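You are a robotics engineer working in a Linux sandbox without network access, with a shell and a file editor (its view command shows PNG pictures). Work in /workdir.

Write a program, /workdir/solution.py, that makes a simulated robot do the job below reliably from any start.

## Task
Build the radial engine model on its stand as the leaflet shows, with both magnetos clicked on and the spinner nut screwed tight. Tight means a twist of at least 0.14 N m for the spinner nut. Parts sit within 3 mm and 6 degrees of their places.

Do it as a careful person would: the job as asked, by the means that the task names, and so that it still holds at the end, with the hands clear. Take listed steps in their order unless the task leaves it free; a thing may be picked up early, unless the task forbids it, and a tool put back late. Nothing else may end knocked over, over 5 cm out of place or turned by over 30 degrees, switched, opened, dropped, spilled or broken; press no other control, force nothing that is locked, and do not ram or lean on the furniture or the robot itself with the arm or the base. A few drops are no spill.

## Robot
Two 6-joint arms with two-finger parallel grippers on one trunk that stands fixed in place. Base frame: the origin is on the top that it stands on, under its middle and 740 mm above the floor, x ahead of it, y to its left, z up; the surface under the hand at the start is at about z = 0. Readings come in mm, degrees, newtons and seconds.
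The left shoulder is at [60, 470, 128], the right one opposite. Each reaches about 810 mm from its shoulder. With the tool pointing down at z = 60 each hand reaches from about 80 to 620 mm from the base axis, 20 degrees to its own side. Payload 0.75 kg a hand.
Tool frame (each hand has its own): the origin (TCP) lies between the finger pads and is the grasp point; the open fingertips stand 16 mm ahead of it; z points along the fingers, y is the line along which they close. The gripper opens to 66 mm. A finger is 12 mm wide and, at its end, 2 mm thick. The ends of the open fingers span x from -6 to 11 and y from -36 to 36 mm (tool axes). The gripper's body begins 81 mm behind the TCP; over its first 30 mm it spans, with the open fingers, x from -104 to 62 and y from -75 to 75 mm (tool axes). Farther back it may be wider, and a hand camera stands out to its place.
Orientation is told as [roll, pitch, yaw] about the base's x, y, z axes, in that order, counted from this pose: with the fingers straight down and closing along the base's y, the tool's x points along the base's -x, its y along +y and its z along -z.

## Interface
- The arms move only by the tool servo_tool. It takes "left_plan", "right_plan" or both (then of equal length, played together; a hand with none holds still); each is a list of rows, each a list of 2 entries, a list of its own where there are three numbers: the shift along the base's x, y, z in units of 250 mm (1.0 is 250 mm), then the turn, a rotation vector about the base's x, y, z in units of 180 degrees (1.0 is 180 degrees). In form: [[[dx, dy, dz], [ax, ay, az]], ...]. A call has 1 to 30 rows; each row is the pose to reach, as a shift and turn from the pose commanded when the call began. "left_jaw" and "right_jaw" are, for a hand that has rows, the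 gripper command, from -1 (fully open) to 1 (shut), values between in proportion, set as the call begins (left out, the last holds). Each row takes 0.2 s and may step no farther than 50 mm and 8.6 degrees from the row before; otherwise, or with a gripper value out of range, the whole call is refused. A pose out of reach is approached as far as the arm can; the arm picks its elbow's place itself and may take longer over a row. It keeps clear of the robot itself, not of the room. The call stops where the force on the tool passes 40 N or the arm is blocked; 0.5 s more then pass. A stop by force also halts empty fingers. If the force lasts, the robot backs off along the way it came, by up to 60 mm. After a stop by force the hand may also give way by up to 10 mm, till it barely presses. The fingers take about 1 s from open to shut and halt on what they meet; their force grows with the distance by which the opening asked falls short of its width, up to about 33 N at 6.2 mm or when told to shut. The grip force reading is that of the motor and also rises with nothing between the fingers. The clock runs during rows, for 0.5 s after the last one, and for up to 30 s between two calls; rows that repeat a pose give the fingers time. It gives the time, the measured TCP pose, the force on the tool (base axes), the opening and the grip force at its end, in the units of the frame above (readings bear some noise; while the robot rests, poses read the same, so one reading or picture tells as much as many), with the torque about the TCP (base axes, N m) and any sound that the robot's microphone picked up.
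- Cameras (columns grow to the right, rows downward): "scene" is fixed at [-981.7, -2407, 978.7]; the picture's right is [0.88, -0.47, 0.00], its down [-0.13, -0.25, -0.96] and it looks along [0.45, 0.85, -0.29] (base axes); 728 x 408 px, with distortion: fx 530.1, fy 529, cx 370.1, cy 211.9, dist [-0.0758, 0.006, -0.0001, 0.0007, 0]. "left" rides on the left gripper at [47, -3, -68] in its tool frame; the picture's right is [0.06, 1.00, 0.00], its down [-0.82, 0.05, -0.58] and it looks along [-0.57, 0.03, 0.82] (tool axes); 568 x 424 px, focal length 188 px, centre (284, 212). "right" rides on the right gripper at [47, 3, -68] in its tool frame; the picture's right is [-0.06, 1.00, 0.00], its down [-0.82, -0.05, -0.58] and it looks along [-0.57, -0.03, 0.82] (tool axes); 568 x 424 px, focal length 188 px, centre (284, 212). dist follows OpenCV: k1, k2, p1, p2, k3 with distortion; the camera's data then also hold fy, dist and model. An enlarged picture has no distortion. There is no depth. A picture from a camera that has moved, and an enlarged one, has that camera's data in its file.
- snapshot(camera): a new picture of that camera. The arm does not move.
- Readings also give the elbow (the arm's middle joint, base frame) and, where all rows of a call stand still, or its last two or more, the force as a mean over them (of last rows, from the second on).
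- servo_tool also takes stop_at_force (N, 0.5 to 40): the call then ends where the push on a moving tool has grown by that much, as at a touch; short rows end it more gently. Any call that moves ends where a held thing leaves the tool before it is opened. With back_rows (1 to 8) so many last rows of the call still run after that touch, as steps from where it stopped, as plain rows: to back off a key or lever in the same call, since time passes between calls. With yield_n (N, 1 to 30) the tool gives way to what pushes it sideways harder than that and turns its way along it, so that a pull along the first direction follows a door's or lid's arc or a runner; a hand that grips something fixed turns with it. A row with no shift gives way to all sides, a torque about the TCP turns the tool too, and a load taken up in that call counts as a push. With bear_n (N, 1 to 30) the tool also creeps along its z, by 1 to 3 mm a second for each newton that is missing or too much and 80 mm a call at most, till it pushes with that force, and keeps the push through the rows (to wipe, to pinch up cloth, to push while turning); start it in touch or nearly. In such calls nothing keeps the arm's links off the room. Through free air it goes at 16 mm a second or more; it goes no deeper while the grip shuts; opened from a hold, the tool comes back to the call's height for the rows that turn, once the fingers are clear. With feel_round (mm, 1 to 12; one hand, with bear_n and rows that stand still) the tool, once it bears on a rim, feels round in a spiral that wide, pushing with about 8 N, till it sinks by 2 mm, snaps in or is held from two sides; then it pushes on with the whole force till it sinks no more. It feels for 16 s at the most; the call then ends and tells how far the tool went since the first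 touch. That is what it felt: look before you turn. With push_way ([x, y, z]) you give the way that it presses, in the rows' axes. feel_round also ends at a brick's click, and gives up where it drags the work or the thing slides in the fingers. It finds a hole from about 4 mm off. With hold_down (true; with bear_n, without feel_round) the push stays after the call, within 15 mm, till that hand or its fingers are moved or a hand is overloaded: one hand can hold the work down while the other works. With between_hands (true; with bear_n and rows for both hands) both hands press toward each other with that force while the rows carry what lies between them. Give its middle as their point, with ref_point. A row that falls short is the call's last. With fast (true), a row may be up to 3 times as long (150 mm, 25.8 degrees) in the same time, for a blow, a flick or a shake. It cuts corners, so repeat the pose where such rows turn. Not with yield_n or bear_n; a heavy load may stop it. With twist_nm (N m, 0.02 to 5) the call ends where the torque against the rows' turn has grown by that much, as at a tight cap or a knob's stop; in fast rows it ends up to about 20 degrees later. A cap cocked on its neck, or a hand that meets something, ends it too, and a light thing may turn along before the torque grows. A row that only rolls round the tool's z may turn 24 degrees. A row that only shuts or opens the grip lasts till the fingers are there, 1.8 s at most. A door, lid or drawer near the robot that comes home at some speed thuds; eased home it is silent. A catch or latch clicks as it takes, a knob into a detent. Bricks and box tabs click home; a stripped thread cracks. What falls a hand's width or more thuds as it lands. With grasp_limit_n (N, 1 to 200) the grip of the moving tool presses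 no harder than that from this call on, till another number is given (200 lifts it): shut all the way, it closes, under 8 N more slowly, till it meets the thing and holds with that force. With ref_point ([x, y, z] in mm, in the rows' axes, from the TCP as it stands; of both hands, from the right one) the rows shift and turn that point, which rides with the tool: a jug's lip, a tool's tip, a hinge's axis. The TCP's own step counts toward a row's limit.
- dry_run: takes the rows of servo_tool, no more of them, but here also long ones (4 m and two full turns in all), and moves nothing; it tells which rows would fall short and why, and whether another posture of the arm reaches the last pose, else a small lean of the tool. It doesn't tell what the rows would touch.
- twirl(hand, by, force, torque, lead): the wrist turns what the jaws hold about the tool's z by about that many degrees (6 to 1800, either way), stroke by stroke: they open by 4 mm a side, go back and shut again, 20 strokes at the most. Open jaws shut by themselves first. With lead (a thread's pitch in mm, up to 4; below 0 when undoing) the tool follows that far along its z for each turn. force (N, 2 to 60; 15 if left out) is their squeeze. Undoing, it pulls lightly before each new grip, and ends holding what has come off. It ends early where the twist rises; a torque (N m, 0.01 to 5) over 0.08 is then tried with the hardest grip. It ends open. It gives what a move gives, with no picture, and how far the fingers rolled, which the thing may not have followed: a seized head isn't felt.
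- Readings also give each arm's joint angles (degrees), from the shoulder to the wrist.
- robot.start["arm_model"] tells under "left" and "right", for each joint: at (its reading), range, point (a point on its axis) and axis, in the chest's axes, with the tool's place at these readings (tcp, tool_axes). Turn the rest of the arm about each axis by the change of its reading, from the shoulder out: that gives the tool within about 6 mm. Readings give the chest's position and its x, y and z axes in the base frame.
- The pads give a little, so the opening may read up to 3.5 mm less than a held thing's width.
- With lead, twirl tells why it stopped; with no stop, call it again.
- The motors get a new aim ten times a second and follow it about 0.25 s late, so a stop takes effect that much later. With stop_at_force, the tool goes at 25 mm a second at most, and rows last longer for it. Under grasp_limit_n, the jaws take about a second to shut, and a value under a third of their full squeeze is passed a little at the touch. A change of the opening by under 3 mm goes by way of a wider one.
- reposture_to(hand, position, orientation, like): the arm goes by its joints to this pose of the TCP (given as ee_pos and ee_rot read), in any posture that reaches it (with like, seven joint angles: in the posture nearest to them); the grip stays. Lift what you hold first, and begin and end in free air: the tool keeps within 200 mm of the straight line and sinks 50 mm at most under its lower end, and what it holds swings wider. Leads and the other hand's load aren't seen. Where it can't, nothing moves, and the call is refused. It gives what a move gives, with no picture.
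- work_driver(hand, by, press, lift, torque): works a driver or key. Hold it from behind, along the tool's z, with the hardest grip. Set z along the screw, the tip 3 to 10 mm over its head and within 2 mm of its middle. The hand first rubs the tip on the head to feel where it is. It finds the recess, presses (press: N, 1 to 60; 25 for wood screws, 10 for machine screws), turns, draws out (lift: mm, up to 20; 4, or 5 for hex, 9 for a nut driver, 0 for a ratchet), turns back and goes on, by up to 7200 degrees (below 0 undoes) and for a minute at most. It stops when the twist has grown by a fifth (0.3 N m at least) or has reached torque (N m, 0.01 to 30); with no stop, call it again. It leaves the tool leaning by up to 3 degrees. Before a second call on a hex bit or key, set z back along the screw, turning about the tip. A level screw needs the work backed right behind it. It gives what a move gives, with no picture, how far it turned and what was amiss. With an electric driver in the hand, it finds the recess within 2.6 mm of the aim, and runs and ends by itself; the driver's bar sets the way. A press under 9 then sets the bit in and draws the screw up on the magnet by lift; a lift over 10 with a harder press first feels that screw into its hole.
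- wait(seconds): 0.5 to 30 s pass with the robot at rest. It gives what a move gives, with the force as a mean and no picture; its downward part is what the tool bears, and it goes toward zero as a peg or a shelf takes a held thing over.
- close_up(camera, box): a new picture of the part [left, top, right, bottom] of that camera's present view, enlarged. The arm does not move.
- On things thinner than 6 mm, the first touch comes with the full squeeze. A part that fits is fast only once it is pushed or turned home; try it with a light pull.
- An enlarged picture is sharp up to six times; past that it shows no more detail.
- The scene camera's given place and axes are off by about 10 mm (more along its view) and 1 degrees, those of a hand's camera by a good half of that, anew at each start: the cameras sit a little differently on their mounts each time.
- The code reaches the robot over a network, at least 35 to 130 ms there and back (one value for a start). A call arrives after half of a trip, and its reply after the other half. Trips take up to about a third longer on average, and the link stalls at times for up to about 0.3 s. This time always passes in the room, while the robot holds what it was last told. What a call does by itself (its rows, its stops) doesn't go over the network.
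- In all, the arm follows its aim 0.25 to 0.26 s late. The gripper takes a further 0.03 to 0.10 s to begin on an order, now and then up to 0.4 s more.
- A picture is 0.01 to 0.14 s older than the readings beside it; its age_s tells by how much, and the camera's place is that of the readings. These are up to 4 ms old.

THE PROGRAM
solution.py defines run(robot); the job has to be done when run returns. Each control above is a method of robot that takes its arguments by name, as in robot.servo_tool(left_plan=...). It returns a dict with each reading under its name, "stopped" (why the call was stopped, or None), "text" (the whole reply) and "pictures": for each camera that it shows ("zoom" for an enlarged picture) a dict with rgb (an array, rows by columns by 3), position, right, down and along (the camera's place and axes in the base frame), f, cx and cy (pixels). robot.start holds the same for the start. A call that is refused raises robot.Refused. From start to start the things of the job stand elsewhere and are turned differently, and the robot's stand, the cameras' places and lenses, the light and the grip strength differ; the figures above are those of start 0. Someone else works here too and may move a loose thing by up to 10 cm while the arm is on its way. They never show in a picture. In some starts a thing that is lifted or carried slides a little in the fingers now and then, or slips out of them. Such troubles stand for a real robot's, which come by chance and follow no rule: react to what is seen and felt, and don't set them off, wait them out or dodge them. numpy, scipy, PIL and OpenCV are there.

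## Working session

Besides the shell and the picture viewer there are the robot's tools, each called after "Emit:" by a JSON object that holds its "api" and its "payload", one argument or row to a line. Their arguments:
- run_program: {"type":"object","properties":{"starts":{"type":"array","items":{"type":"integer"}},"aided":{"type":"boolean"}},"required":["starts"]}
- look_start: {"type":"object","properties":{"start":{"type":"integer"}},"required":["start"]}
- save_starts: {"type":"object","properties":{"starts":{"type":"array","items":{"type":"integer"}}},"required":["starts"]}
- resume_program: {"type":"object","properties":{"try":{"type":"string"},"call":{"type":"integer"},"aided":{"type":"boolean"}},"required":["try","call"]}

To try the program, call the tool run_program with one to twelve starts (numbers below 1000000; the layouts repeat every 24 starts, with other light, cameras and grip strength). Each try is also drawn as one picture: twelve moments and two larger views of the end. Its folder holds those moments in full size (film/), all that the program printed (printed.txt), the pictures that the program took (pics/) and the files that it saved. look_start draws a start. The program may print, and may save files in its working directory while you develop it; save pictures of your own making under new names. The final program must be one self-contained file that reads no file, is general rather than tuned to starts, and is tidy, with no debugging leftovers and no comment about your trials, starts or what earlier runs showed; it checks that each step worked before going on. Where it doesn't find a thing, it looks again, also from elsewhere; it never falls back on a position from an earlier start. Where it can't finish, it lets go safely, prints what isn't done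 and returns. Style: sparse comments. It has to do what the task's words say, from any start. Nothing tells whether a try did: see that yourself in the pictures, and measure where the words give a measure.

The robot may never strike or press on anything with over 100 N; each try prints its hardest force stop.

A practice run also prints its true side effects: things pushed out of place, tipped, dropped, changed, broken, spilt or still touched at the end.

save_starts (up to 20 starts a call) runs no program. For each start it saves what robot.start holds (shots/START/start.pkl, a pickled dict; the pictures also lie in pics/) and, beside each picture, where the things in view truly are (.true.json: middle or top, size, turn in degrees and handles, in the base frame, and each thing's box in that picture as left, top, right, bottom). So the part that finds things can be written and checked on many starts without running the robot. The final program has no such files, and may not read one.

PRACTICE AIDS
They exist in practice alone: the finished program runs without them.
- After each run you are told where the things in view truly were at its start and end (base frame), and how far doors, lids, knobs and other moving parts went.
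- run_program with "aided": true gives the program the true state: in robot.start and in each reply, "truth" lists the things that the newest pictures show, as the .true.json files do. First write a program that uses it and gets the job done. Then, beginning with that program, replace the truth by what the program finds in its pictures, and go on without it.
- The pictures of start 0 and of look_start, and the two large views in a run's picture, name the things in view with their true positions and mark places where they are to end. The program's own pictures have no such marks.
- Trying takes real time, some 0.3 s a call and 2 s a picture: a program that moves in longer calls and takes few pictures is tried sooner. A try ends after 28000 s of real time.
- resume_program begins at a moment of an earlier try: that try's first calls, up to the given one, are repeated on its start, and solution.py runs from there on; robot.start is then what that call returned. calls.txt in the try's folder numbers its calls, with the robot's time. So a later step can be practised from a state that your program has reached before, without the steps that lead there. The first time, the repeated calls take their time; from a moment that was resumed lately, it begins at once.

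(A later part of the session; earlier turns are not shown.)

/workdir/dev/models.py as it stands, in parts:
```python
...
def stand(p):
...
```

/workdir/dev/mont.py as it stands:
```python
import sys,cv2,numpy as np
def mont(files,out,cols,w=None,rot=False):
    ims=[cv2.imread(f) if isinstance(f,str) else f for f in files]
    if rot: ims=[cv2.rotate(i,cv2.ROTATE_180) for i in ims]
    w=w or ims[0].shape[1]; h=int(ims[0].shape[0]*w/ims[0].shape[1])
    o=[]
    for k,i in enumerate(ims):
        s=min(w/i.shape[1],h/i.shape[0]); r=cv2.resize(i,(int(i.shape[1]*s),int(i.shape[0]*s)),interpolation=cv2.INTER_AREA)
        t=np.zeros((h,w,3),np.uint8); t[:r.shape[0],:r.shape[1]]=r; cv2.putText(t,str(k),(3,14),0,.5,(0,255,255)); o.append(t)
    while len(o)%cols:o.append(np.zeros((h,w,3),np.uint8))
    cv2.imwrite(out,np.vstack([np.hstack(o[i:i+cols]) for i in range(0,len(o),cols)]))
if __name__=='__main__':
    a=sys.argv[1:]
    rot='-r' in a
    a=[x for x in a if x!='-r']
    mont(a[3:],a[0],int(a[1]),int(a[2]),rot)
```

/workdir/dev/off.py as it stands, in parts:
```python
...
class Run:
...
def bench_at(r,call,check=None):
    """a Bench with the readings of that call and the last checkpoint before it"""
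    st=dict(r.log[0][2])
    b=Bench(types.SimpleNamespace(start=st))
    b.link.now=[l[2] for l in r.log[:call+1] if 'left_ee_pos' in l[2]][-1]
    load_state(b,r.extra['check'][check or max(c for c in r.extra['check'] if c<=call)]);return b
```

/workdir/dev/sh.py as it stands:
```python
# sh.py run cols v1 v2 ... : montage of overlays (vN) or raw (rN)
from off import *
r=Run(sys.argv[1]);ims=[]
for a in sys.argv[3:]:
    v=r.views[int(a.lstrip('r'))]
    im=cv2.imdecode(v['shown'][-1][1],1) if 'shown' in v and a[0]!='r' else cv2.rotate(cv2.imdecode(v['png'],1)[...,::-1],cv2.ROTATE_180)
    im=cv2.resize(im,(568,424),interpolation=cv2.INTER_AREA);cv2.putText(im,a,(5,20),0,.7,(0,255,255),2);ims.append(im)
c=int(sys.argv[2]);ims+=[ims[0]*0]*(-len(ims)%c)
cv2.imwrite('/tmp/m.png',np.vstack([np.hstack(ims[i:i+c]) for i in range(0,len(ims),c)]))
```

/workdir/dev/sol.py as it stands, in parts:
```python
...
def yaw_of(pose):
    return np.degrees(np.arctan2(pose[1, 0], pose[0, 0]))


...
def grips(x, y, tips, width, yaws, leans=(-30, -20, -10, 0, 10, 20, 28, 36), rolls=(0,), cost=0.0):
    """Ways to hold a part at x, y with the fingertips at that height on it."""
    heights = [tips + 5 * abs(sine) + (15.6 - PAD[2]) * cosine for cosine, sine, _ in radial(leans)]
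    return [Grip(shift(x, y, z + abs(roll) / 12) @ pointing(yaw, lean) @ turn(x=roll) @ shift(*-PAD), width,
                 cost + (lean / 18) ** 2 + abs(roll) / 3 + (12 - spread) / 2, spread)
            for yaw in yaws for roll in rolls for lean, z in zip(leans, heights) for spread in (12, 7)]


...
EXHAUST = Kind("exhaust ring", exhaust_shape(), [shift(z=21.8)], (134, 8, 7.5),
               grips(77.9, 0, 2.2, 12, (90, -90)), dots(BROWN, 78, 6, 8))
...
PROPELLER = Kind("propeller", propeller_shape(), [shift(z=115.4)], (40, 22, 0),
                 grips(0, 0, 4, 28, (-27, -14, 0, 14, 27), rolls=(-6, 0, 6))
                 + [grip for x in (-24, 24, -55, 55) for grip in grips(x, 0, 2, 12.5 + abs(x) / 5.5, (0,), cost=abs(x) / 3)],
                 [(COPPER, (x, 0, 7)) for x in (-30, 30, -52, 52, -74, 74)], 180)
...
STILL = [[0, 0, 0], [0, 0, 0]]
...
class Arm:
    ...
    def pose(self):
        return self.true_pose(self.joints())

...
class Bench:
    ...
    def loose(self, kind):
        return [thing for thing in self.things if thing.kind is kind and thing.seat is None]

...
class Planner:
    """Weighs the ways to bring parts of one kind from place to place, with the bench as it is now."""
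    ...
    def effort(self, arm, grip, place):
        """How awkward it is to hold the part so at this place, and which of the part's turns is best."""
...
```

```bash
cd /workdir/dev; awk '/PICK ignition/{p=1} p' ../runs/026_start33/notes.txt | grep -v settle | cut -c1-150 | head -32; python3 sh.py 026_start33 3 113 114 115 118 119 122
```

```text
[c394 v107 t766] PICK ignition ring 1.70 right 0.31 [ 138.63 -234.49] 
[c397 v108 t777]   lying ignition ring 0.59 [ 0.59 -0.36 -0.9   0.01  0.09  0.48]
[c401 v108 t786]   grasp [-0.04 -0.01  0.51  0.06  0.15  0.18] [0.17 0.62 1.06 0.06 0.15 0.18] 12.80 32.9
[c403 v109 t788]   held ignition ring 12.80 0.71 [ 0.55 -0.05 -0.12  0.14  0.11 -0.54]
[c403 v109 t788] DELIVER 1.03 [275.99  55.95  59.4 ]
[c405 v110 t793]   stand (0.5132242, 815) 0.72 [-0.5   0.17 -0.27 -0.09 -0.1  -0.02]
[c408 v111 t797]   held ignition ring 12.80 0.60 [ 1.23  0.14 -2.02  0.41 -2.58  0.31]
[c409 v112 t797]   stand (0.50664157, 535) 0.72 [ 0.15  0.14 -0.2  -0.16 -0.17  0.06]
[c415 v112 t820]   lower -3.00 [ 0.16 -1.6   1.89 -0.37 -0.27 -0.25] [0.1 0.8 7.2] 12.80
[c416 v113 t820]   held ignition ring 12.80 0.60 [ 3.7  -0.8   5.8  -6.78 -3.1   1.05]
[c416 v113 t820]   down ignition ring -5.60 [-2.95 -5.67 -5.6   2.79  6.07 -2.79]
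[c417 v113 t822]   lower -3.00 [-2.02 -4.15 -1.62 -0.49  0.08 -0.41] [2.3 5.5 7.5] 12.80
[c418 v114 t822]   held ignition ring 12.80 0.54 [-8.03  0.48  2.13  7.15  6.65  0.04]
[c418 v114 t822]   down ignition ring 1.12 [ 0.63  1.52  1.12 -7.05 -7.04  0.85]
[c419 v114 t822] REFUSED servo_tool row 1 steps farther than a row can; nothing moved
[c419 v114 t822] TROUBLE servo_tool was refused: row 1 steps farther than a row can; nothing moved
[c419 v114 t822] DELIVER 1.76 [276.28  56.31  59.4 ]
[c421 v115 t825]   stand (0.46073186, 829) 0.71 [-0.05 -0.38 -0.02 -0.15 -0.13 -0.09]
[c424 v116 t830]   held ignition ring 12.80 0.57 [-0.23  0.47 -1.16 -0.28 -1.09 -0.61]
[c425 v117 t830]   stand (0.521762, 548) 0.73 [ 0.01  0.29 -0.12 -0.18 -0.16  0.08]
[c431 v117 t852]   lower -3.00 [ 0.28  0.79 -3.36  0.15 -0.14  0.33] [0.4 2.2 2.3] 12.80
[c432 v118 t852]   held ignition ring 12.80 0.65 [ 0.73  0.45 -0.57 -0.2  -0.68 -0.92]
[c432 v118 t852]   down ignition ring -3.26 [ 0.46  0.42 -3.26  0.84  0.22  1.19]
[c433 v118 t854]   lower -0.00 [-0.65  0.96 -2.68  0.28  0.49  0.23] [-3.6 -8.2 -0.3] 12.80
[c437 v119 t859]   seated ignition ring 0.53 [-1.07 -2.15 -0.21 -7.76 -0.86 -0.15]
[c437 v119 t859] TROUBLE the ignition ring does not sit right
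[c437 v119 t859] PICK ignition ring 0.79 left 0.00 [278.39  55.37] 
[c441 v120 t872]   lying ignition ring 0.46 [-1.06  5.61 -0.19  0.04 -0.05 15.02]
[c441 v120 t872] PICK ignition ring 0.85 left 0.00 [272.91  54.09] 
[c443 v121 t874]   lying ignition ring 0.55 [-0.2  -2.69  0.95 -0.06 -0.09 42.69]
[c443 v121 t874] PICK ignition ring 0.71 left 0.00 [275.38  54.67] 
[c445 v122 t880]   lying ignition ring 0.15 [ 1.95  8.16  2.    0.18 -0.07 -5.84]
```

View /tmp/m.png

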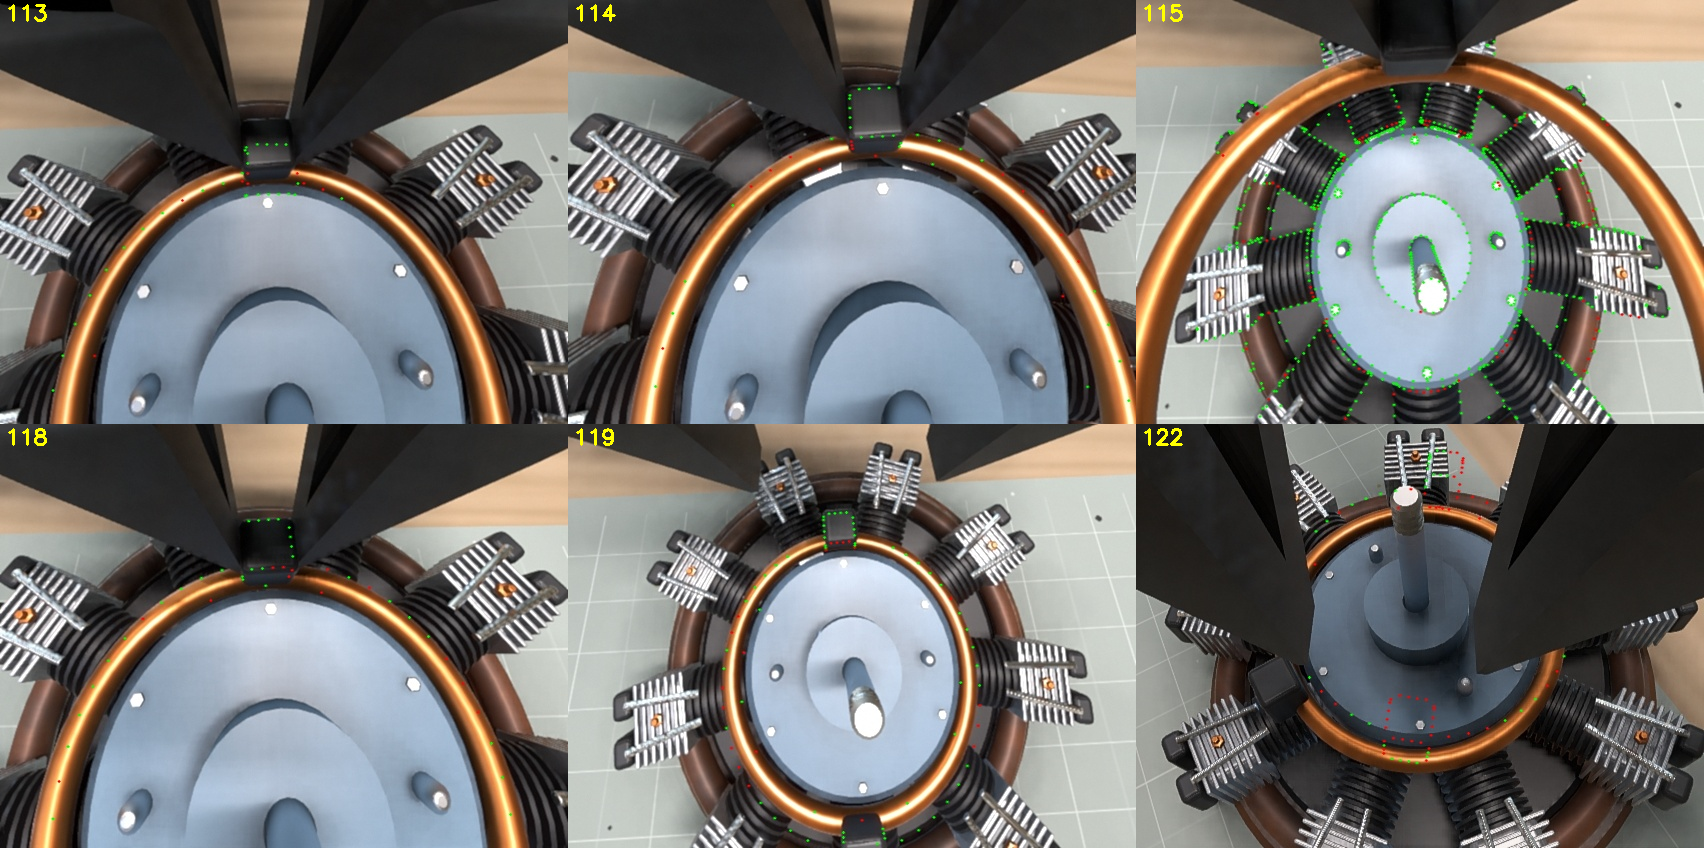

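```bash
cd /workdir/dev; awk '/PICK propeller/{p=1} p' ../runs/026_start36/notes.txt | grep -v settle | cut -c1-150 | head -44; grep "  stand" ../runs/026_start36/notes.txt | awk '{gsub(/[][]/," "); if ($8*$8+$9*$9>12) print}' | head -8 | cut -c1-120; python3 sh.py 026_start36 3 169 171 173 175 176 177
```

```text
[c595 v161 t1147] PICK propeller 0.97 left 0.31 [488.34  43.55] 
[c598 v162 t1156]   lying propeller 0.76 [-0.1   0.08 -0.43  0.04  0.1  -0.05]
[c602 v162 t1165]   grasp [-0.76 -0.01 -0.13 -0.07  0.06  0.03] [ 0.85  0.03  1.53 -0.06  0.16  0.06] 26.40 33.5
[c604 v163 t1167]   held propeller 26.40 0.75 [ 0.66 -0.16 -0.48  0.14  0.06 -0.25]
[c604 v163 t1167] DELIVER 0.20 [323.34  24.46 115.4 ]
[c607 v164 t1172]   held propeller 26.40 0.67 [-0.05  0.01  0.09 -0.25  0.08  0.04]
[c608 v165 t1172]   stand (0.46919605, 675) 0.67 [ 0.15 -0.69  0.37 -0.02 -0.27  0.22]
[c612 v165 t1186]   lower 12.00 [-0.24  0.18 11.95  0.11 -0.16  0.41] [ 1.  -0.9  1.8] 26.40
[c613 v165 t1188]   lower -3.00 [ 0.45  0.13 -0.12  0.29 -0.29  0.3 ] [ 0.6 -0.3  7. ] 26.40
[c614 v166 t1188]   held propeller 26.40 0.61 [ 0.06  0.02 -0.01 -0.37  0.36 -0.2 ]
[c614 v166 t1188]   down propeller -0.13 [ 0.32  0.14 -0.13  0.42  0.18  0.56]
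[c618 v167 t1193]   seated propeller 0.69 [ 0.16 -0.22  0.32  0.21  0.17  0.35]
[c618 v167 t1193] PICK spinner nut 4.48 left 1.23 [295.24 156.08] 
[c621 v168 t1199]   lying spinner nut 0.42 [-0.29  0.36 -0.63  0.03 -0.04 -2.27]
[c625 v168 t1208]   grasp [ 1.03  0.67  0.58 -0.02  0.31  0.1 ] [ 1.19  1.06  1.08 -0.05  0.41  0.01] 25.50 32.9
[c627 v169 t1210]   held spinner nut 25.50 0.55 [-0.31 -0.18 -0.08 -0.19  0.89  0.31]
[c627 v169 t1210] DELIVER 2.77 [322.65  24.31 129.4 ]
[c629 v170 t1215]   stand (0.4457549, 729) 0.67 [ 0.46  0.16  0.13  0.05 -0.02 -0.2 ]
[c632 v171 t1218]   held spinner nut 25.50 0.62 [-0.06 -0.04  0.04  0.04 -0.02 -0.06]
[c633 v172 t1218]   stand (0.42688978, 727) 0.67 [-0.04  0.07  0.44  0.02 -0.05  0.01]
[c637 v172 t1231]   lower 4.00 [-0.48 -0.01  7.63 -0.32  0.27 -0.16] [  5.1 -12.2   5.3] 25.50
[c638 v173 t1231]   held spinner nut 25.50 0.60 [ 0.07 -0.02 -0.13 -0.36  0.33  0.54]
[c638 v173 t1231]   down spinner nut 7.72 [-0.64  0.03  7.72  0.2   0.59 -0.54]
[c640 v173 t1239]   turn -225 4.22 [-1.2  -0.38  7.35 -0.08  0.12  0.27] [-0.35  0.    0.11] 25.50 0.79
[c641 v173 t1241]   lower 12.22 [-1.11 -0.24  7.61 -0.78 -0.16 -0.03] [ -8.9  10.6 -10.8] 25.50
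[c642 v173 t1242]   lower 6.22 [-1.03 -0.67  7.33 -0.52 -0.02  0.22] [ 8.1 -7.7  6.2] 25.50
[c645 v173 t1245] REFUSED servo_tool row 1 steps farther than a row can; nothing moved
[c645 v173 t1245] TROUBLE servo_tool was refused: row 1 steps farther than a row can; nothing moved
[c645 v173 t1245] PICK spinner nut 1.42 left 0.00 [322.88  23.89] 
[c648 v174 t1255]   lying spinner nut 0.55 [ 0.37  0.08  1.3   0.04 -0.02 -2.2 ]
[c652 v174 t1263]   grasp [-0.38 -0.18  0.8   0.18  0.08  0.06] [-0.16  0.05  0.6   0.09  0.18 -0.05] 25.00 33.2
[c654 v175 t1265]   held spinner nut 25.00 0.49 [-0.39 -0.23  0.78 -0.26 -0.18  0.02]
[c654 v175 t1265] DELIVER 1.04 [322.88  23.89 129.4 ]
[c660 v177 t1272]   stand (0.14031687, 729) 0.39 [-2.19  0.16  1.91  0.2   0.5   1.36]
[c660 v177 t1272] TROUBLE the stand is not to be seen
[c660 v177 t1272] DELIVER 1.04 [322.88  23.89 129.4 ]
[c666 v179 t1275]   stand (0.12320201, 737) 0.40 [-1.75 -0.08  1.56 -0.09  0.42  1.16]
[c666 v179 t1275] TROUBLE the stand is not to be seen
[c666 v179 t1275] DELIVER 1.04 [322.88  23.89 129.4 ]
[c672 v181 t1278]   stand (0.13524355, 738) 0.40 [ 1.3  -0.5   3.4  -0.08  0.33  1.55]
[c672 v181 t1278] TROUBLE the stand is not to be seen
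[c672 v181 t1278] DELIVER 1.04 [322.88  23.89 129.4 ]
[c678 v183 t1281]   stand (0.09501053, 733) 0.37 [-2.1  -2.27  4.9   0.31  0.42  1.32]
[c678 v183 t1281] TROUBLE the stand is not to be seen
 c708 v193 t1295    stand (0.110621065, 747) 0.35  0.45 3.59 4.82 0.77 0.2  1.54 
 c745 v205 t1313    stand (0.061571386, 736) 0.32  -5.65 -0.87  1.31 -0.41  0.08  1.63 
 c758 v209 t1321    stand (0.11632901, 731) 0.39  -4.87 -1.43  1.47 -0.57  0.4   2.56 
```

View /tmp/m.png

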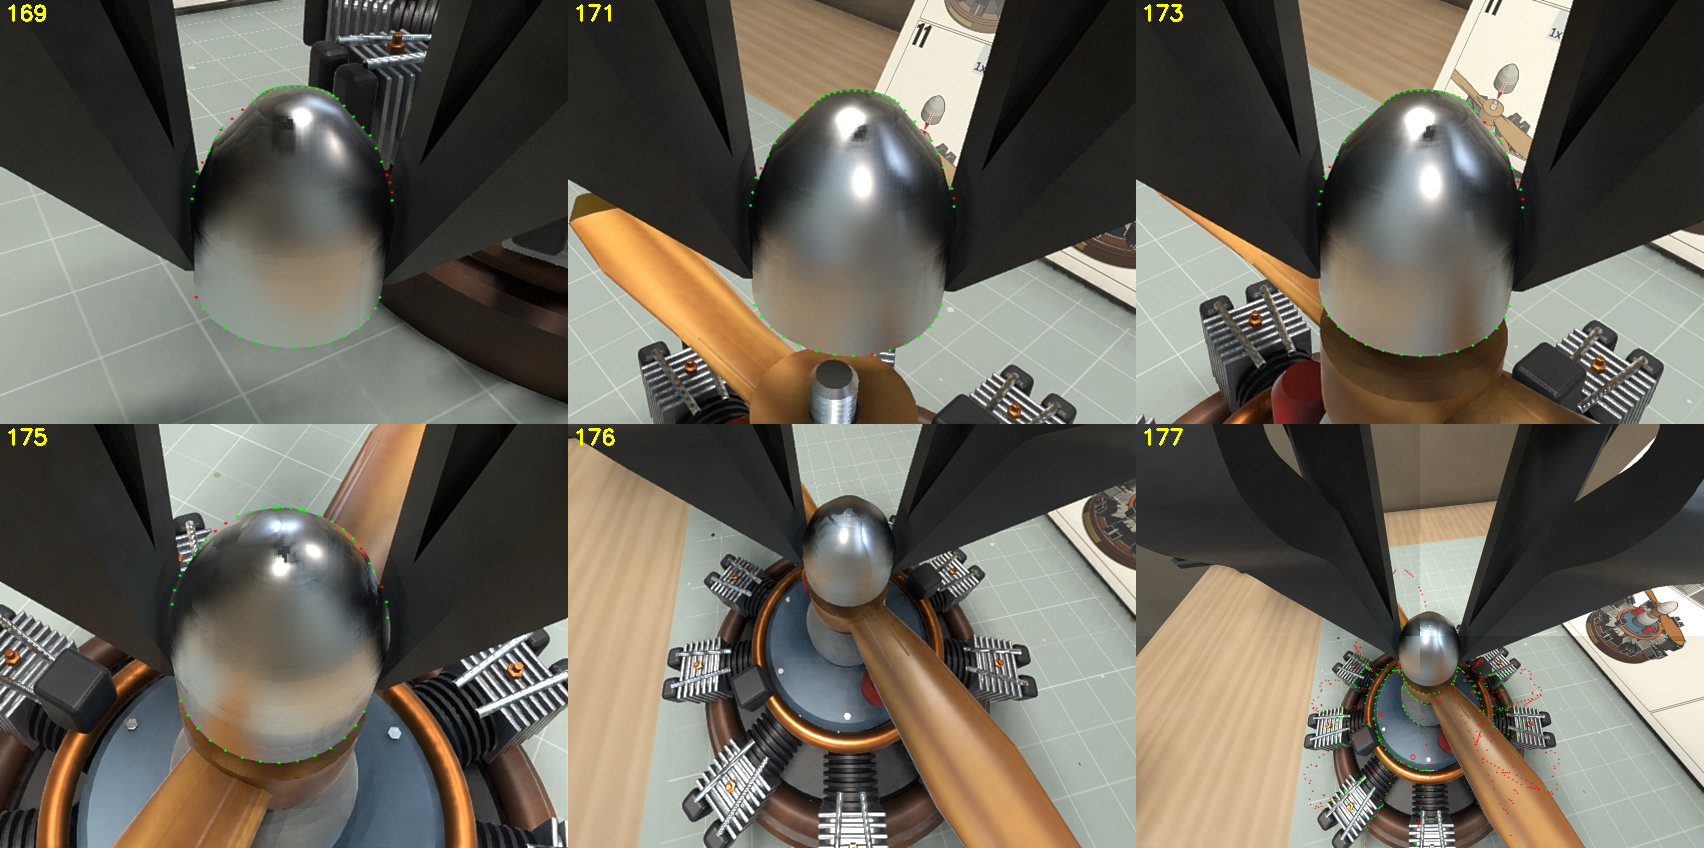

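```bash
cd /workdir/dev; python3 - <<'EOF'
from off import *
r=Run('026_start36')
for i in range(636,647):
    n,k,o=r.log[i]
    p=np.array(k.get('left_plan',[STILL]))*[[250],[180]]
    print(i,n,len(p),p[0].ravel().round(1),p[-1].ravel().round(1),o.get('left_joint angles'))
EOF
grep -B1 "not sit right" ../runs/026_start{22,25,32}/notes.txt | grep seated | cut -c1-150; python3 sh.py 026_start22 3 66 87 101 117 r65 r86
```

```text
636 servo_tool 17 [-6.5 -6.1 -0.2  0.   0.7 -0.4] [ 0.   0.6  0.1  0.  -0.   0.1] [65.4, 39.8, 0.0, 43.9, -16.6, 105.6, 109.9]
637 servo_tool 7 [ 0.1  0.1 -1.6  0.  -0.   0. ] [ 0.2 -0.  -9.6  0.  -0.   0.1] [65.4, 39.1, 0.0, 46.1, -16.4, 103.7, 110.4]
638 close_up 1 [0 0 0 0 0 0] [0 0 0 0 0 0] None
639 servo_tool 30 [-1.5 -0.5 -0.6 -0.2 -0.8 -6.7] [  1.   -5.7   0.7   8.6   3.  165. ] [50.1, 34.9, 0.0, 53.8, 23.1, 96.6, -93.3]
640 servo_tool 5 [ 0.1  0.3  0.3 -0.3 -0.2 -6.5] [  0.8   1.7   0.9  -1.3  -0.8 -32.6] [51.7, 48.7, 0.0, 28.5, 20.6, 117.3, -118.9]
641 servo_tool 6 [-0.5 -0.2  2.2  0.1  0.1  0.4] [-0.5  0.2  8.1  0.1  0.1  0.3] [51.8, 50.8, 0.0, 24.6, 20.7, 119.8, -118.3]
642 servo_tool 4 [-0.  -0.2 -3.  -0.   0.   0.1] [-0.  -0.4 -5.9 -0.   0.1  0.1] [51.8, 49.7, 0.0, 26.7, 20.6, 118.5, -118.5]
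643 servo_tool 5 [0 0 0 0 0 0] [0 0 0 0 0 0] [51.8, 49.6, 0.0, 27.4, 20.6, 117.7, -118.6]
644 servo_tool 3 [ 1.1 -0.9  0.9  0.4 -0.   0.3] [ 1.  -0.2  5.5  0.5 -0.   0.1] [51.8, 52.0, 0.0, 20.3, 21.4, 122.2, -116.8]
645 servo_tool 5 [ -7.7   9.4 -34.6   7.5   5.8   0.2] [ -8.7   9.8 -17.7   6.    4.8   0.5] None
646 servo_tool 24 [-1.7  2.  10.7  2.2 -1.3  5.5] [ -2.4  -0.5  21.   26.7 -11.7 117.6] [57.9, 36.1, 0.0, 44.7, 3.1, 102.4, 0.4]
../runs/026_start22/notes.txt-[c235 v66 t421]   seated cylinder 0.53 [ 1.24  0.04 -0.11 -0.15 -6.25  0.34]
../runs/026_start22/notes.txt-[c318 v87 t606]   seated cylinder 0.55 [ 1.19 -0.08  1.87 -0.27 -5.39 -0.02]
../runs/026_start22/notes.txt-[c365 v101 t691]   seated cylinder 0.49 [ 0.82 -0.05  0.26  0.22 -6.18 -0.12]
../runs/026_start22/notes.txt-[c425 v117 t793]   seated cylinder 0.45 [ 1.1  -0.17  0.42 -0.3  -5.95 -0.14]
../runs/026_start25/notes.txt-[c319 v89 t585]   seated cylinder 0.52 [ 1.07  0.88  3.42  1.93 -1.09  0.2 ]
../runs/026_start32/notes.txt-[c321 v89 t629]   seated cylinder 0.51 [ 1.18 -0.22  0.44 -0.12 -5.95 -0.32]
```

View /tmp/m.png

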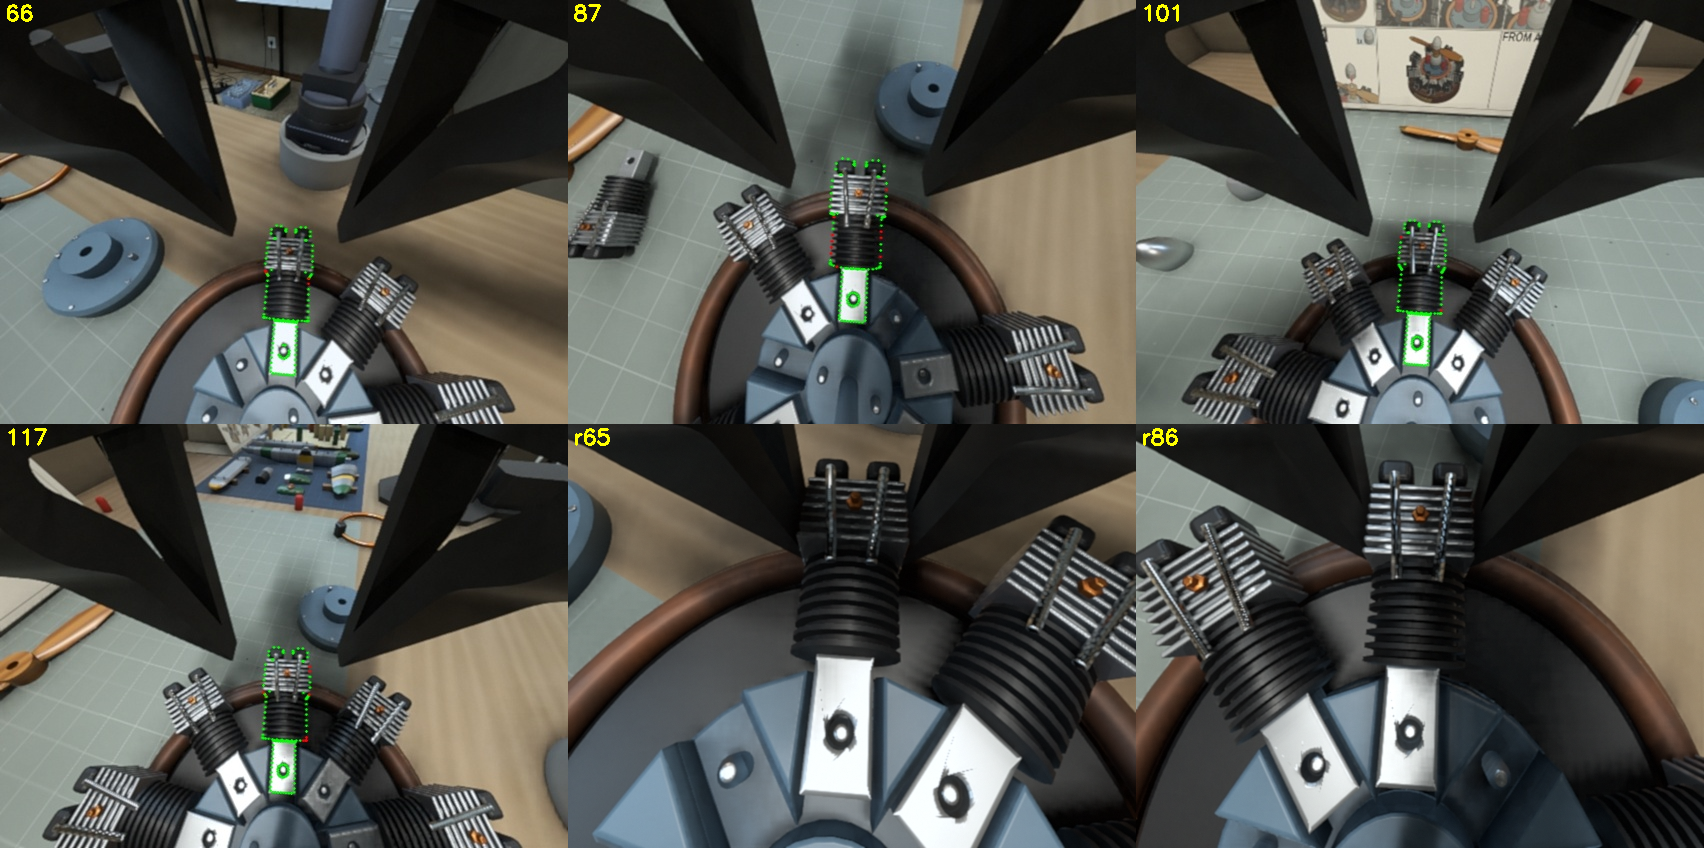

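```bash
cd /workdir/dev; cat p1.py; python3 - <<'EOF'
from off import *
for name,c in (('026_start31',526),('026_start25',562)):
    r=Run(name);b=bench_at(r,c);p=b.loose(PROPELLER)[0]
    print(name,b.stand[:2,3],p.pose[:2,3],yaw_of(p.pose),b.leaflet[:2,3])
    L=list(itertools.product((-40,-27,-14,0,14,27,40),(-18,-12,-6,0,6,12,18),(-30,-20,-10,0,10,20,28,36,45),(12,7)))
    PROPELLER.grips=grips(0,0,4,28,(-40,-27,-14,0,14,27,40),(-30,-20,-10,0,10,20,28,36,45),rolls=(-18,-12,-6,0,6,12,18))
    for strip in (0,1):
        if strip: b.things=[t for t in b.things if t.seat is None or t.kind is EXHAUST]
        pl=Planner(b,PROPELLER,p);o=[]
        for a in b.arms:
            for g,l in zip(PROPELLER.grips,L):
                e=pl.effort(a,g,p)[0]
                if e<99:o.append((round(e+g.cost,1),round(e,1),a.name,l))
        print(len(o),sorted(o)[:6])
EOF
grep -E "PICK cylinder [0-9.]+ left (1[0-9]|[6-9])\." -A3 <(cat ../runs/02[56]*/notes.txt | grep -v settle | grep -v dry_run) | cut -c1-140
```

```text
# planner on all layouts with true poses
from off import *
import time
r=Run('012');b0=bench_at(r,136);sol.note=lambda *a:None
N={'exhaust':EXHAUST,'cylinder':CYLINDER,'crankcase':CRANKCASE,'ignition':IGNITION,'magneto':MAGNETO,'gear':GEAR,'spacer':SPACER,'propeller':PROPELLER,'spinner':SPINNER}
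move=float(sys.argv[1]);g=np.random.default_rng(int(move))
for s in eval(sys.argv[2]):
    b=bench_at(r,136);b.things=[];rr=types.SimpleNamespace(dir='start%d'%s)
    for n,p in truth(rr):
        if 'stand' in n:b.stand=p
        for k,v in N.items():
            if k in n:b.things.append(Thing(v,p))
    pr=b.loose(PROPELLER)
    b.leaflet=flat(533,b.stand[1,3]);b.wall=max(590,b.stand[1,3]+560)
    for k in range(200):
        st=shift(*move*radial(g.uniform(0,360)))@b.stand
        if clearance(np.array([[*st[:2,3],8,90]]),[(x,inv(p)) for x,p in b.scenery() if x is not STAND],5)>0: b.stand=st;break
    out=[];t0=time.time();tm=0
    for kind in KINDS:
        o=''
        while b.free_seats(kind) and b.loose(kind):
            src=b.loose(kind);t1=time.time();P=Planner(b,kind,src[0] if len(src)==1 else None)
            try:p=P.onward(P.ways,src)
            except Trouble: o+=' FAIL';src[0].seat=P.seats[0].seat;src[0].pose=P.seats[0].pose;continue
            tm=max(tm,time.time()-t1);p.source.pose,p.source.seat=p.target.pose,p.target.seat
            if p.cost>4.5 or p.target.seat is None:o+=' %s%.0f%s'%(p.arm.name[0],p.cost,'>'*(p.target.seat is None))
        if o:out.append(kind.name.split()[-1][:4]+o)
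    print(s,b.stand[:2,3].round(),'%.0f/%.0fs'%(time.time()-t0,tm),'; '.join(out),flush=True)
026_start31 [359.86  94.09] [481.56  70.73] 92.09872225142072 [541.3   81.55]
1 [(7.8, 3.0, 'left', (40, -6, 10, 7))]
390 [(0.7, 0.4, 'left', (40, 0, 10, 12)), (1.4, 1.1, 'left', (27, 0, 10, 12)), (1.7, 1.4, 'left', (-40, 0, -10, 12)), (1.8, 1.5, 'left', (-40, 0, 10, 12)), (1.8, 1.5, 'left', (-14, 0, 10, 12)), (1.9, 1.6, 'left', (-27, 0, -10, 12))]
026_start25 [376.67 107.22] [501.02  88.99] 90.97175861416822 [538.68   4.88]
0 []
264 [(0.7, 0.4, 'left', (40, 0, 10, 12)), (0.9, 0.6, 'left', (27, 0, 10, 12)), (1.4, 1.1, 'left', (-27, 0, 10, 12)), (1.4, 1.1, 'left', (-14, 0, 10, 12)), (1.5, 1.1, 'left', (14, 0, 10, 12)), (1.5, 1.2, 'left', (-27, 0, -10, 12))]
[c305 v91 t683] PICK cylinder 8.73 left 7.23 [122.32 353.2 ] relay
[c312 v92 t698]   lying cylinder 0.57 [-0.48 -0.1   0.41 -0.03  0.09  0.56]
[c316 v92 t709]   grasp [ 0.43  0.37  0.24 -0.03 -0.04 -0.3 ] [ 0.62  0.59  0.53 -0.03 -0.04 -0.3 ] 11.20 25.2
[c318 v93 t711]   held cylinder 11.20 0.53 [-0.83 -0.    2.25  0.44  3.43 -0.51]
--
[c304 v83 t718] PICK cylinder 8.21 left 7.23 [110.31 323.14] relay
[c311 v84 t734]   lying cylinder 0.63 [-0.01  0.13  0.17 -0.06 -0.04  0.23]
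[c316 v84 t749]   grasp [ 0.59 -0.61 -0.1   0.27 -0.09 -0.07] [ 1.18  0.02  0.28 -0.   -0.08  0.12] 11.00 24.7
[c318 v85 t751]   held cylinder 11.00 0.50 [ 0.48 -0.42 -0.25 -1.13 -1.85  0.83]
--
[c346 v93 t812] PICK cylinder 10.91 left 10.00 [201.23 419.98] relay
[c353 v94 t829]   lying cylinder 0.59 [ 0.05  0.13 -0.22  0.05  0.03 -0.66]
[c357 v94 t840]   grasp [-0.03  0.2   0.9  -0.09 -0.06  0.03] [ 0.1   0.5   1.26 -0.18 -0.05  0.03] 11.50 25.4
[c359 v95 t842]   held cylinder 11.50 0.58 [-0.32 -0.38 -0.14 -5.74  2.38  1.66]
--
[c309 v86 t780] PICK cylinder 12.13 left 11.23 [607.49 291.81] relay
[c313 v87 t796]   lying cylinder 0.67 [-0.19  0.32  0.55 -0.04  0.23  0.04]
[c317 v87 t807]   grasp [-0.43 -0.87 -0.85  0.17 -0.14  0.39] [ 0.23  0.32  0.46 -0.11 -0.04  0.45] 11.70 31.2
[c319 v88 t809]   held cylinder 11.70 0.57 [ 0.82 -0.36  1.62 13.39 -6.09  1.41]
--
[c327 v89 t810] PICK cylinder 12.30 left 11.23 [190.7  429.43] relay
[c334 v90 t823]   lying cylinder 0.62 [ 0.13 -0.23  0.28  0.01 -0.04 -0.09]
[c338 v90 t834]   grasp [-0.57 -0.71 -0.5  -0.19  0.16  0.04] [-0.25 -0.55  0.52 -0.08  0.21  0.34] 11.30 21.0
[c340 v91 t837]   held cylinder 11.30 0.62 [ -0.22  -0.18   1.45 -14.59   8.36   1.6 ]
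--
[c368 v103 t681] PICK cylinder 10.63 left 10.00 [349.23 226.51] relay
[c372 v104 t692]   lying cylinder 0.56 [ 0.25 -0.15  0.2   0.01  0.05  0.49]
[c376 v104 t701]   grasp [-0.37 -0.06  0.26  0.28  0.02 -0.15] [-0.    0.21  0.73  0.18  0.13 -0.08] 11.20 32.9
[c378 v105 t703]   held cylinder 11.20 0.48 [ 0.28 -0.29  2.25 15.82  6.58 -0.84]
```

```bash
cd /workdir/dev; f(){ grep -v -E "settle|dry_run" ../runs/$1/notes.txt | grep -B$3 -A$4 "$2" | cut -c1-135; }; f 026_start34 "cylinder does not go" 38 14; echo; f 026_start34 "did not get round" 3 6
```

```text
[c147 v40 t230]   down cylinder 1.19 [0.98 0.37 1.04 0.35 0.29 0.11]
[c151 v41 t235]   seated cylinder 0.50 [ 1.07 -0.22  1.35  0.37  0.61 -0.33]
[c151 v41 t235] PICK cylinder 2.70 left 2.00 [365.2  452.16] 
[c154 v42 t244]   lying cylinder 0.51 [ 0.16 -0.07 -1.43  0.04 -0.03 -0.07]
[c158 v42 t253]   grasp [-0.42 -1.99 -0.48 -0.02  0.11  0.07] [-0.46 -2.32  0.04 -0.02  0.01 -0.02] 25.90 29.6
[c160 v43 t255]   held cylinder 25.90 0.59 [ 0.42 -0.09  0.39 -1.8  -2.83  0.72]
[c160 v43 t255] DELIVER 1.49 [336.75   4.45  33.9 ]
[c162 v44 t260]   stand (0.63241726, 488) 0.72 [ 0.68  0.34 -0.03  0.05  0.1  -0.23]
[c165 v45 t265]   held cylinder 25.90 0.50 [-0.03 -0.04 -0.25  1.43  0.16 -0.27]
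[c166 v46 t265]   stand (0.6326665, 310) 0.73 [-0.17 -0.34  0.53 -0.01  0.03 -0.34]
[c172 v46 t285]   lower -3.00 [-0.07  0.32 -0.51 -0.12 -0.09 -0.02] [ 2.7 -4.6  3.4] 25.90
[c173 v47 t285]   held cylinder 25.90 0.53 [ 0.29 -0.26 -0.19  1.32  3.93  0.11]
[c173 v47 t285]   down cylinder 2.82 [-1.24 -0.23  0.95 -1.48  3.83 -0.09]
[c175 v48 t288]   held cylinder 25.90 0.50 [-0.45  0.31  0.28 -2.79 -3.9   0.07]
[c176 v49 t288]   stand (0.6161111, 281) 0.71 [-0.71 -0.65  0.48  0.02 -0.05 -0.09]
[c181 v49 t304]   lower -3.00 [ 0.87  1.16 -0.47 -0.01 -0.21 -0.11] [ 5.  -8.4  3.7] 25.90
[c182 v50 t304]   held cylinder 25.90 0.52 [ 0.46 -0.27 -0.28  2.47  3.65 -0.11]
[c182 v50 t304]   down cylinder 2.66 [-0.42  0.29  1.   -2.5   3.42 -0.01]
[c184 v51 t307]   held cylinder 25.90 0.53 [-0.09  0.29  0.04 -1.84  0.18 -0.74]
[c185 v52 t307]   stand (0.6164712, 279) 0.70 [ 0.01  0.09  0.57  0.03 -0.04 -0.06]
[c195 v52 t343]   lower -3.00 [ 0.9  -0.58  3.22  0.17 -0.44  0.  ] [ 3.6 -5.6  8.5] 25.90
[c196 v53 t343]   held cylinder 25.90 0.56 [-0.28 -0.07 -0.47  0.28  9.56 -0.33]
[c196 v53 t343]   down cylinder 11.26 [-0.87 -0.74  6.88 -0.07  9.12  0.15]
[c198 v54 t345]   held cylinder 25.90 0.53 [ 0.19  0.03  0.03 -0.19  2.06 -0.17]
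[c199 v55 t345]   stand (0.6324106, 206) 0.70 [-0.14  0.1   0.22 -0.01  0.01  0.3 ]
[c206 v55 t372]   lower -3.00 [ 5.43  2.22 11.55  0.54 -1.56  0.16] [ 2.7 -5.3 15.9] 25.90
[c207 v56 t372]   held cylinder 25.90 0.57 [ 0.06 -0.11 -0.84  0.25  0.15  0.14]
[c207 v56 t372]   down cylinder 11.70 [ 5.13  2.13 12.4   0.33 -1.41 -0.04]
[c209 v57 t374]   held cylinder 25.90 0.52 [-0.01  0.04  0.17 -0.18  0.09 -0.09]
[c210 v58 t374]   stand (0.60147864, 187) 0.70 [-0.09 -0.07 -0.21 -0.02  0.04 -0.06]
[c216 v58 t397]   lower -3.00 [ 6.7   0.71 12.5   0.6  -2.07 -0.13] [ 3.2 -6.6 14.7] 25.90
[c217 v59 t397]   held cylinder 25.90 0.54 [-0.   -0.07 -0.13  0.22  0.02  0.11]
[c217 v59 t397]   down cylinder 11.61 [ 6.66  0.66 12.63  0.42 -2.05 -0.29]
[c219 v60 t399]   held cylinder 25.90 0.52 [-0.    0.11  0.23 -0.33  0.13 -0.16]
[c220 v61 t399]   stand (0.60554266, 173) 0.70 [-0.19 -0.08 -0.29 -0.01  0.02  0.04]
[c223 v61 t410]   lower -3.00 [ 6.82  1.91 13.19  0.68 -1.9  -0.3 ] [ 4.2 -8.6 16.9] 25.90
[c224 v62 t410]   held cylinder 25.90 0.55 [ 0.02 -0.1  -0.24  0.35 -0.05  0.18]
[c224 v62 t410]   down cylinder 12.44 [ 6.75  1.82 13.4   0.38 -1.95 -0.56]
[c225 v62 t412] TROUBLE the cylinder does not go onto its seat
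[c225 v62 t412] DELIVER 0.31 [210.   -58.75   0.  ]
[c227 v63 t415]   held cylinder 25.90 0.44 [-0.56 -0.06  0.53  0.63 -1.08  0.34]
[c229 v63 t419]   lower -2.00 [ 1.38  0.35 -0.51  0.27 -0.21  0.09] [ 0.8 -1.   4.7] 25.90
[c232 v63 t424] PICK cylinder 2.69 left 2.00 [265.94 207.29] 
[c235 v64 t431]   lying cylinder 0.51 [-0.63 -0.21 -0.38  0.06 -0.07 -0.39]
[c239 v64 t440]   grasp [-0.15 -1.17 -1.72 -0.03  0.04  0.28] [ 0.15 -1.39 -0.88  0.18 -0.05  0.09] 25.90 28.5
[c241 v65 t442]   held cylinder 25.90 0.58 [ 0.14 -0.11  0.59 -1.78 -2.72  1.16]
[c241 v65 t442] DELIVER 1.09 [335.68   4.96  33.9 ]
[c243 v66 t446]   stand (0.63400966, 485) 0.72 [0.55 0.55 0.14 0.06 0.14 0.38]
[c246 v67 t450]   held cylinder 25.90 0.49 [-0.28  0.09  0.19  0.88  2.9  -0.97]
[c247 v68 t450]   stand (0.60755366, 329) 0.71 [ 0.1  -0.23  0.49  0.01  0.01 -0.46]
[c250 v68 t462]   lower -3.00 [-0.43  0.26 -1.06  0.2  -0.13 -0.25] [-3.2  4.8  3.3] 25.90
[c251 v69 t462]   held cylinder 25.90 0.38 [-0.07  0.   -0.4  -0.05  1.98 -0.81]
[c251 v69 t462]   down cylinder 0.84 [-0.88  0.05 -0.08  0.25  1.87  0.52]

[c440 v121 t831] cylinder [(0.5, array([605., 362.]))]
[c440 v121 t831] PICK cylinder 3.04 left 2.00 [604.55 362.47] relay
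[c442 v122 t836]   lying cylinder 0.51 [ 0.18 -0.64 -2.16  0.05 -0.04 -0.12]
[c448 v122 t852] TROUBLE the fingers did not get round the cylinder
[c448 v122 t852] PICK cylinder 3.57 left 2.31 [605.19 362.33] relay
[c450 v123 t854]   lying cylinder 0.53 [-0.45  0.26  0.06  0.04  0.16  0.15]
[c454 v123 t863]   grasp [-0.62 -0.66 -3.12  0.16  0.04  0.04] [-0.05 -0.05 -0.49  0.17 -0.06  0.06] 26.00 29.3
[c456 v124 t865]   held cylinder 26.00 0.61 [-0.06 -0.15  0.23 -1.31  2.18  0.04]
[c456 v124 t865] DELIVER 0.31 [210.   -58.75   0.  ]
[c459 v125 t876]   held cylinder 26.00 0.56 [-0.02 -0.05  0.11  0.01  0.08  0.46]
```

```bash
cd /workdir/dev; awk '/PICK front/{p=1} /PICK ignition/{p=0} p' ../runs/026_start36/notes.txt | grep -v -E "settle|dry_run|stand" | cut -c1-135
```

```text
[c363 v99 t695] PICK front crankcase 0.93 right 0.31 [ 277.9  -151.58] 
[c366 v100 t703]   lying front crankcase 0.57 [ 0.2  -0.02 -0.89  0.11  0.14 -0.01]
[c370 v100 t712]   grasp [ 0.79 -0.68 -0.09 -0.04  0.01  0.17] [ 0.89 -0.95 -0.01 -0.06  0.11  0.07] 32.40 33.3
[c372 v101 t714]   held front crankcase 32.40 0.59 [ 0.29  0.03 -0.06 -0.13 -0.05 -0.19]
[c372 v101 t714] DELIVER 0.47 [322.72  24.92  51.4 ]
[c375 v102 t719]   held front crankcase 32.40 0.62 [0.05 0.04 0.03 0.02 0.13 0.09]
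[c380 v103 t733]   lower 76.00 [ 0.81 -1.12 86.75 -0.48 -0.97  0.07] [4.3 8.3 7.2] 32.40
[c381 v104 t733]   held front crankcase 32.40 0.59 [ 0.01 -0.    0.01  0.02  0.01 -0.01]
[c381 v104 t733]   down front crankcase 86.73 [ 0.8  -1.12 86.73 -0.49 -0.95  0.08]
[c383 v105 t735]   held front crankcase 32.40 0.59 [-0.01 -0.01  0.02 -0.03 -0.02 -0.01]
[c386 v106 t742]   lower 76.00 [ 0.73 -0.86 86.57 -0.51 -1.14  0.11] [4.6 8.7 7.1] 32.40
[c387 v107 t742]   held front crankcase 32.40 0.59 [ 0.    0.01 -0.04  0.02  0.07  0.02]
[c387 v107 t742]   down front crankcase 86.61 [ 0.69 -0.84 86.61 -0.48 -1.07  0.08]
[c389 v108 t743]   held front crankcase 32.40 0.59 [-0.   -0.01  0.04 -0.02 -0.06 -0.02]
[c395 v109 t762]   lower 76.00 [-0.01  0.12 85.65 -0.27 -0.79 -0.18] [2.7 8.9 6.3] 32.40
[c396 v110 t762]   held front crankcase 32.40 0.58 [ 0.    0.02 -0.02 -0.    0.09  0.  ]
[c396 v110 t762]   down front crankcase 85.67 [-0.04  0.16 85.67 -0.23 -0.72 -0.19]
[c398 v111 t763]   held front crankcase 32.40 0.62 [ 0.   -0.02  0.01 -0.   -0.03  0.  ]
[c401 v112 t770]   lower 76.00 [-0.15  0.34 75.51  0.14  0.02 -0.39] [ 5.6 12.   2.1] 32.40
[c402 v112 t772]   lower 61.00 [ 0.51  0.07 74.28 -0.48 -1.25 -0.43] [3.7 6.5 8.6] 32.40
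[c403 v113 t772]   held front crankcase 32.40 0.61 [ 0.01 -0.01 -0.02 -0.02  0.07  0.  ]
[c403 v113 t772]   down front crankcase 74.30 [ 0.48  0.09 74.3  -0.42 -1.19 -0.43]
[c405 v114 t774]   held front crankcase 32.40 0.61 [-0.02  0.02  0.03  0.03 -0.03 -0.  ]
[c409 v115 t784]   lower 76.00 [-0.46  0.23 78.93 -0.22 -0.39  0.18] [ 4.5 10.   1.3] 32.40
[c410 v115 t786]   lower 61.00 [-0.17 -0.05 69.02 -0.33 -0.78  0.23] [2.9 5.8 2. ] 32.40
[c411 v116 t786]   held front crankcase 32.40 0.58 [ 0.02  0.   -0.04  0.02  0.06  0.05]
[c411 v116 t786]   down front crankcase 69.05 [-0.22 -0.02 69.05 -0.31 -0.73  0.18]
[c413 v117 t788]   held front crankcase 32.40 0.61 [-0.02 -0.01  0.06 -0.   -0.06 -0.02]
[c416 v118 t795]   lower 76.00 [-0.01  1.03 77.57 -0.03  0.12  0.42] [3.6 7.6 1.4] 32.40
[c417 v118 t796]   lower 61.00 [ 0.28  1.06 74.44 -0.49 -0.89  0.48] [2.4 6.1 7.5] 32.40
[c418 v119 t796]   held front crankcase 32.40 0.59 [ 0.02  0.   -0.05  0.03  0.11  0.01]
[c418 v119 t796]   down front crankcase 74.48 [ 0.21  1.09 74.48 -0.46 -0.78  0.47]
[c419 v119 t799] TROUBLE the front crankcase does not go onto its seat
[c419 v119 t799] DELIVER 0.21 [150.     7.94   0.  ]
[c421 v120 t803]   held front crankcase 32.40 0.64 [-0.   -0.02  0.05  0.03 -0.08  0.01]
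[c423 v120 t806]   lower -2.00 [-0.71 -0.06  0.61 -0.09 -0.25 -0.14] [-0.1  0.3  1.9] 32.40
[c426 v120 t811] PICK front crankcase 0.60 left 0.00 [150.     7.94] 
[c429 v121 t822]   lying front crankcase 0.71 [ 0.25 -0.23 -0.41 -0.15 -0.   -0.18]
[c433 v121 t831]   grasp [-0.29  0.91 -1.69  0.09  0.09 -0.08] [ 0.36  0.76 -0.49  0.1   0.09 -0.06] 32.10 33.5
[c435 v122 t833]   held front crankcase 32.10 0.61 [-0.13 -0.17  0.16  0.01  0.07  0.11]
[c435 v122 t833] DELIVER 0.40 [323.2   24.62  51.4 ]
[c438 v123 t837]   held front crankcase 32.10 0.57 [ 0.04 -0.01 -0.05  0.05  0.19  0.  ]
[c441 v124 t844]   lower 76.00 [-0.4  -0.04 74.07 -0.09  0.15 -0.08] [  7.7 -11.4   2.2] 32.10
[c442 v124 t846]   lower 61.00 [-0.27  0.24 74.12  0.58 -1.02  0.09] [ 3.4 -5.  10. ] 32.10
[c443 v125 t846]   held front crankcase 32.10 0.59 [-0.01 -0.01 -0.   -0.03  0.01 -0.04]
[c443 v125 t846]   down front crankcase 74.13 [-0.26  0.24 74.13  0.61 -1.    0.13]
[c445 v126 t848]   held front crankcase 32.10 0.59 [-0.01  0.    0.02  0.05  0.03  0.08]
[c449 v127 t858]   lower 76.00 [-0.39  0.06 75.43 -0.07 -0.12 -0.01] [  7.1 -12.    2. ] 32.10
[c450 v127 t860]   lower 61.00 [-0.37  0.15 62.06  0.06 -0.19  0.04] [ 4.8 -7.1  0.5] 32.10
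[c451 v127 t861]   lower 46.00 [-0.48  0.33 47.46  0.06 -0.19 -0.  ] [ 4.7 -8.7  1.2] 32.10
[c452 v127 t863]   lower 31.00 [-0.2   0.57 33.55  0.05 -0.52  0.15] [ 1.3 -1.4  1.9] 32.10
[c453 v127 t865]   lower 16.00 [-0.6   0.3  19.14  0.04 -0.53  0.21] [-0.1 -0.5  2.4] 32.10
[c454 v127 t867]   lower -3.00 [-0.31  0.45 -0.19 -0.01 -0.45  0.15] [ 0.9 -2.1  4.7] 32.10
[c455 v128 t867]   held front crankcase 32.10 0.63 [ 0.03  0.   -0.07  0.03 -0.13 -0.07]
[c455 v128 t867]   down front crankcase -0.11 [-0.29  0.45 -0.11 -0.01 -0.58  0.23]
[c459 v129 t872]   seated front crankcase 0.68 [-0.08  0.08  1.25 -0.05 -0.73  0.1 ]
```

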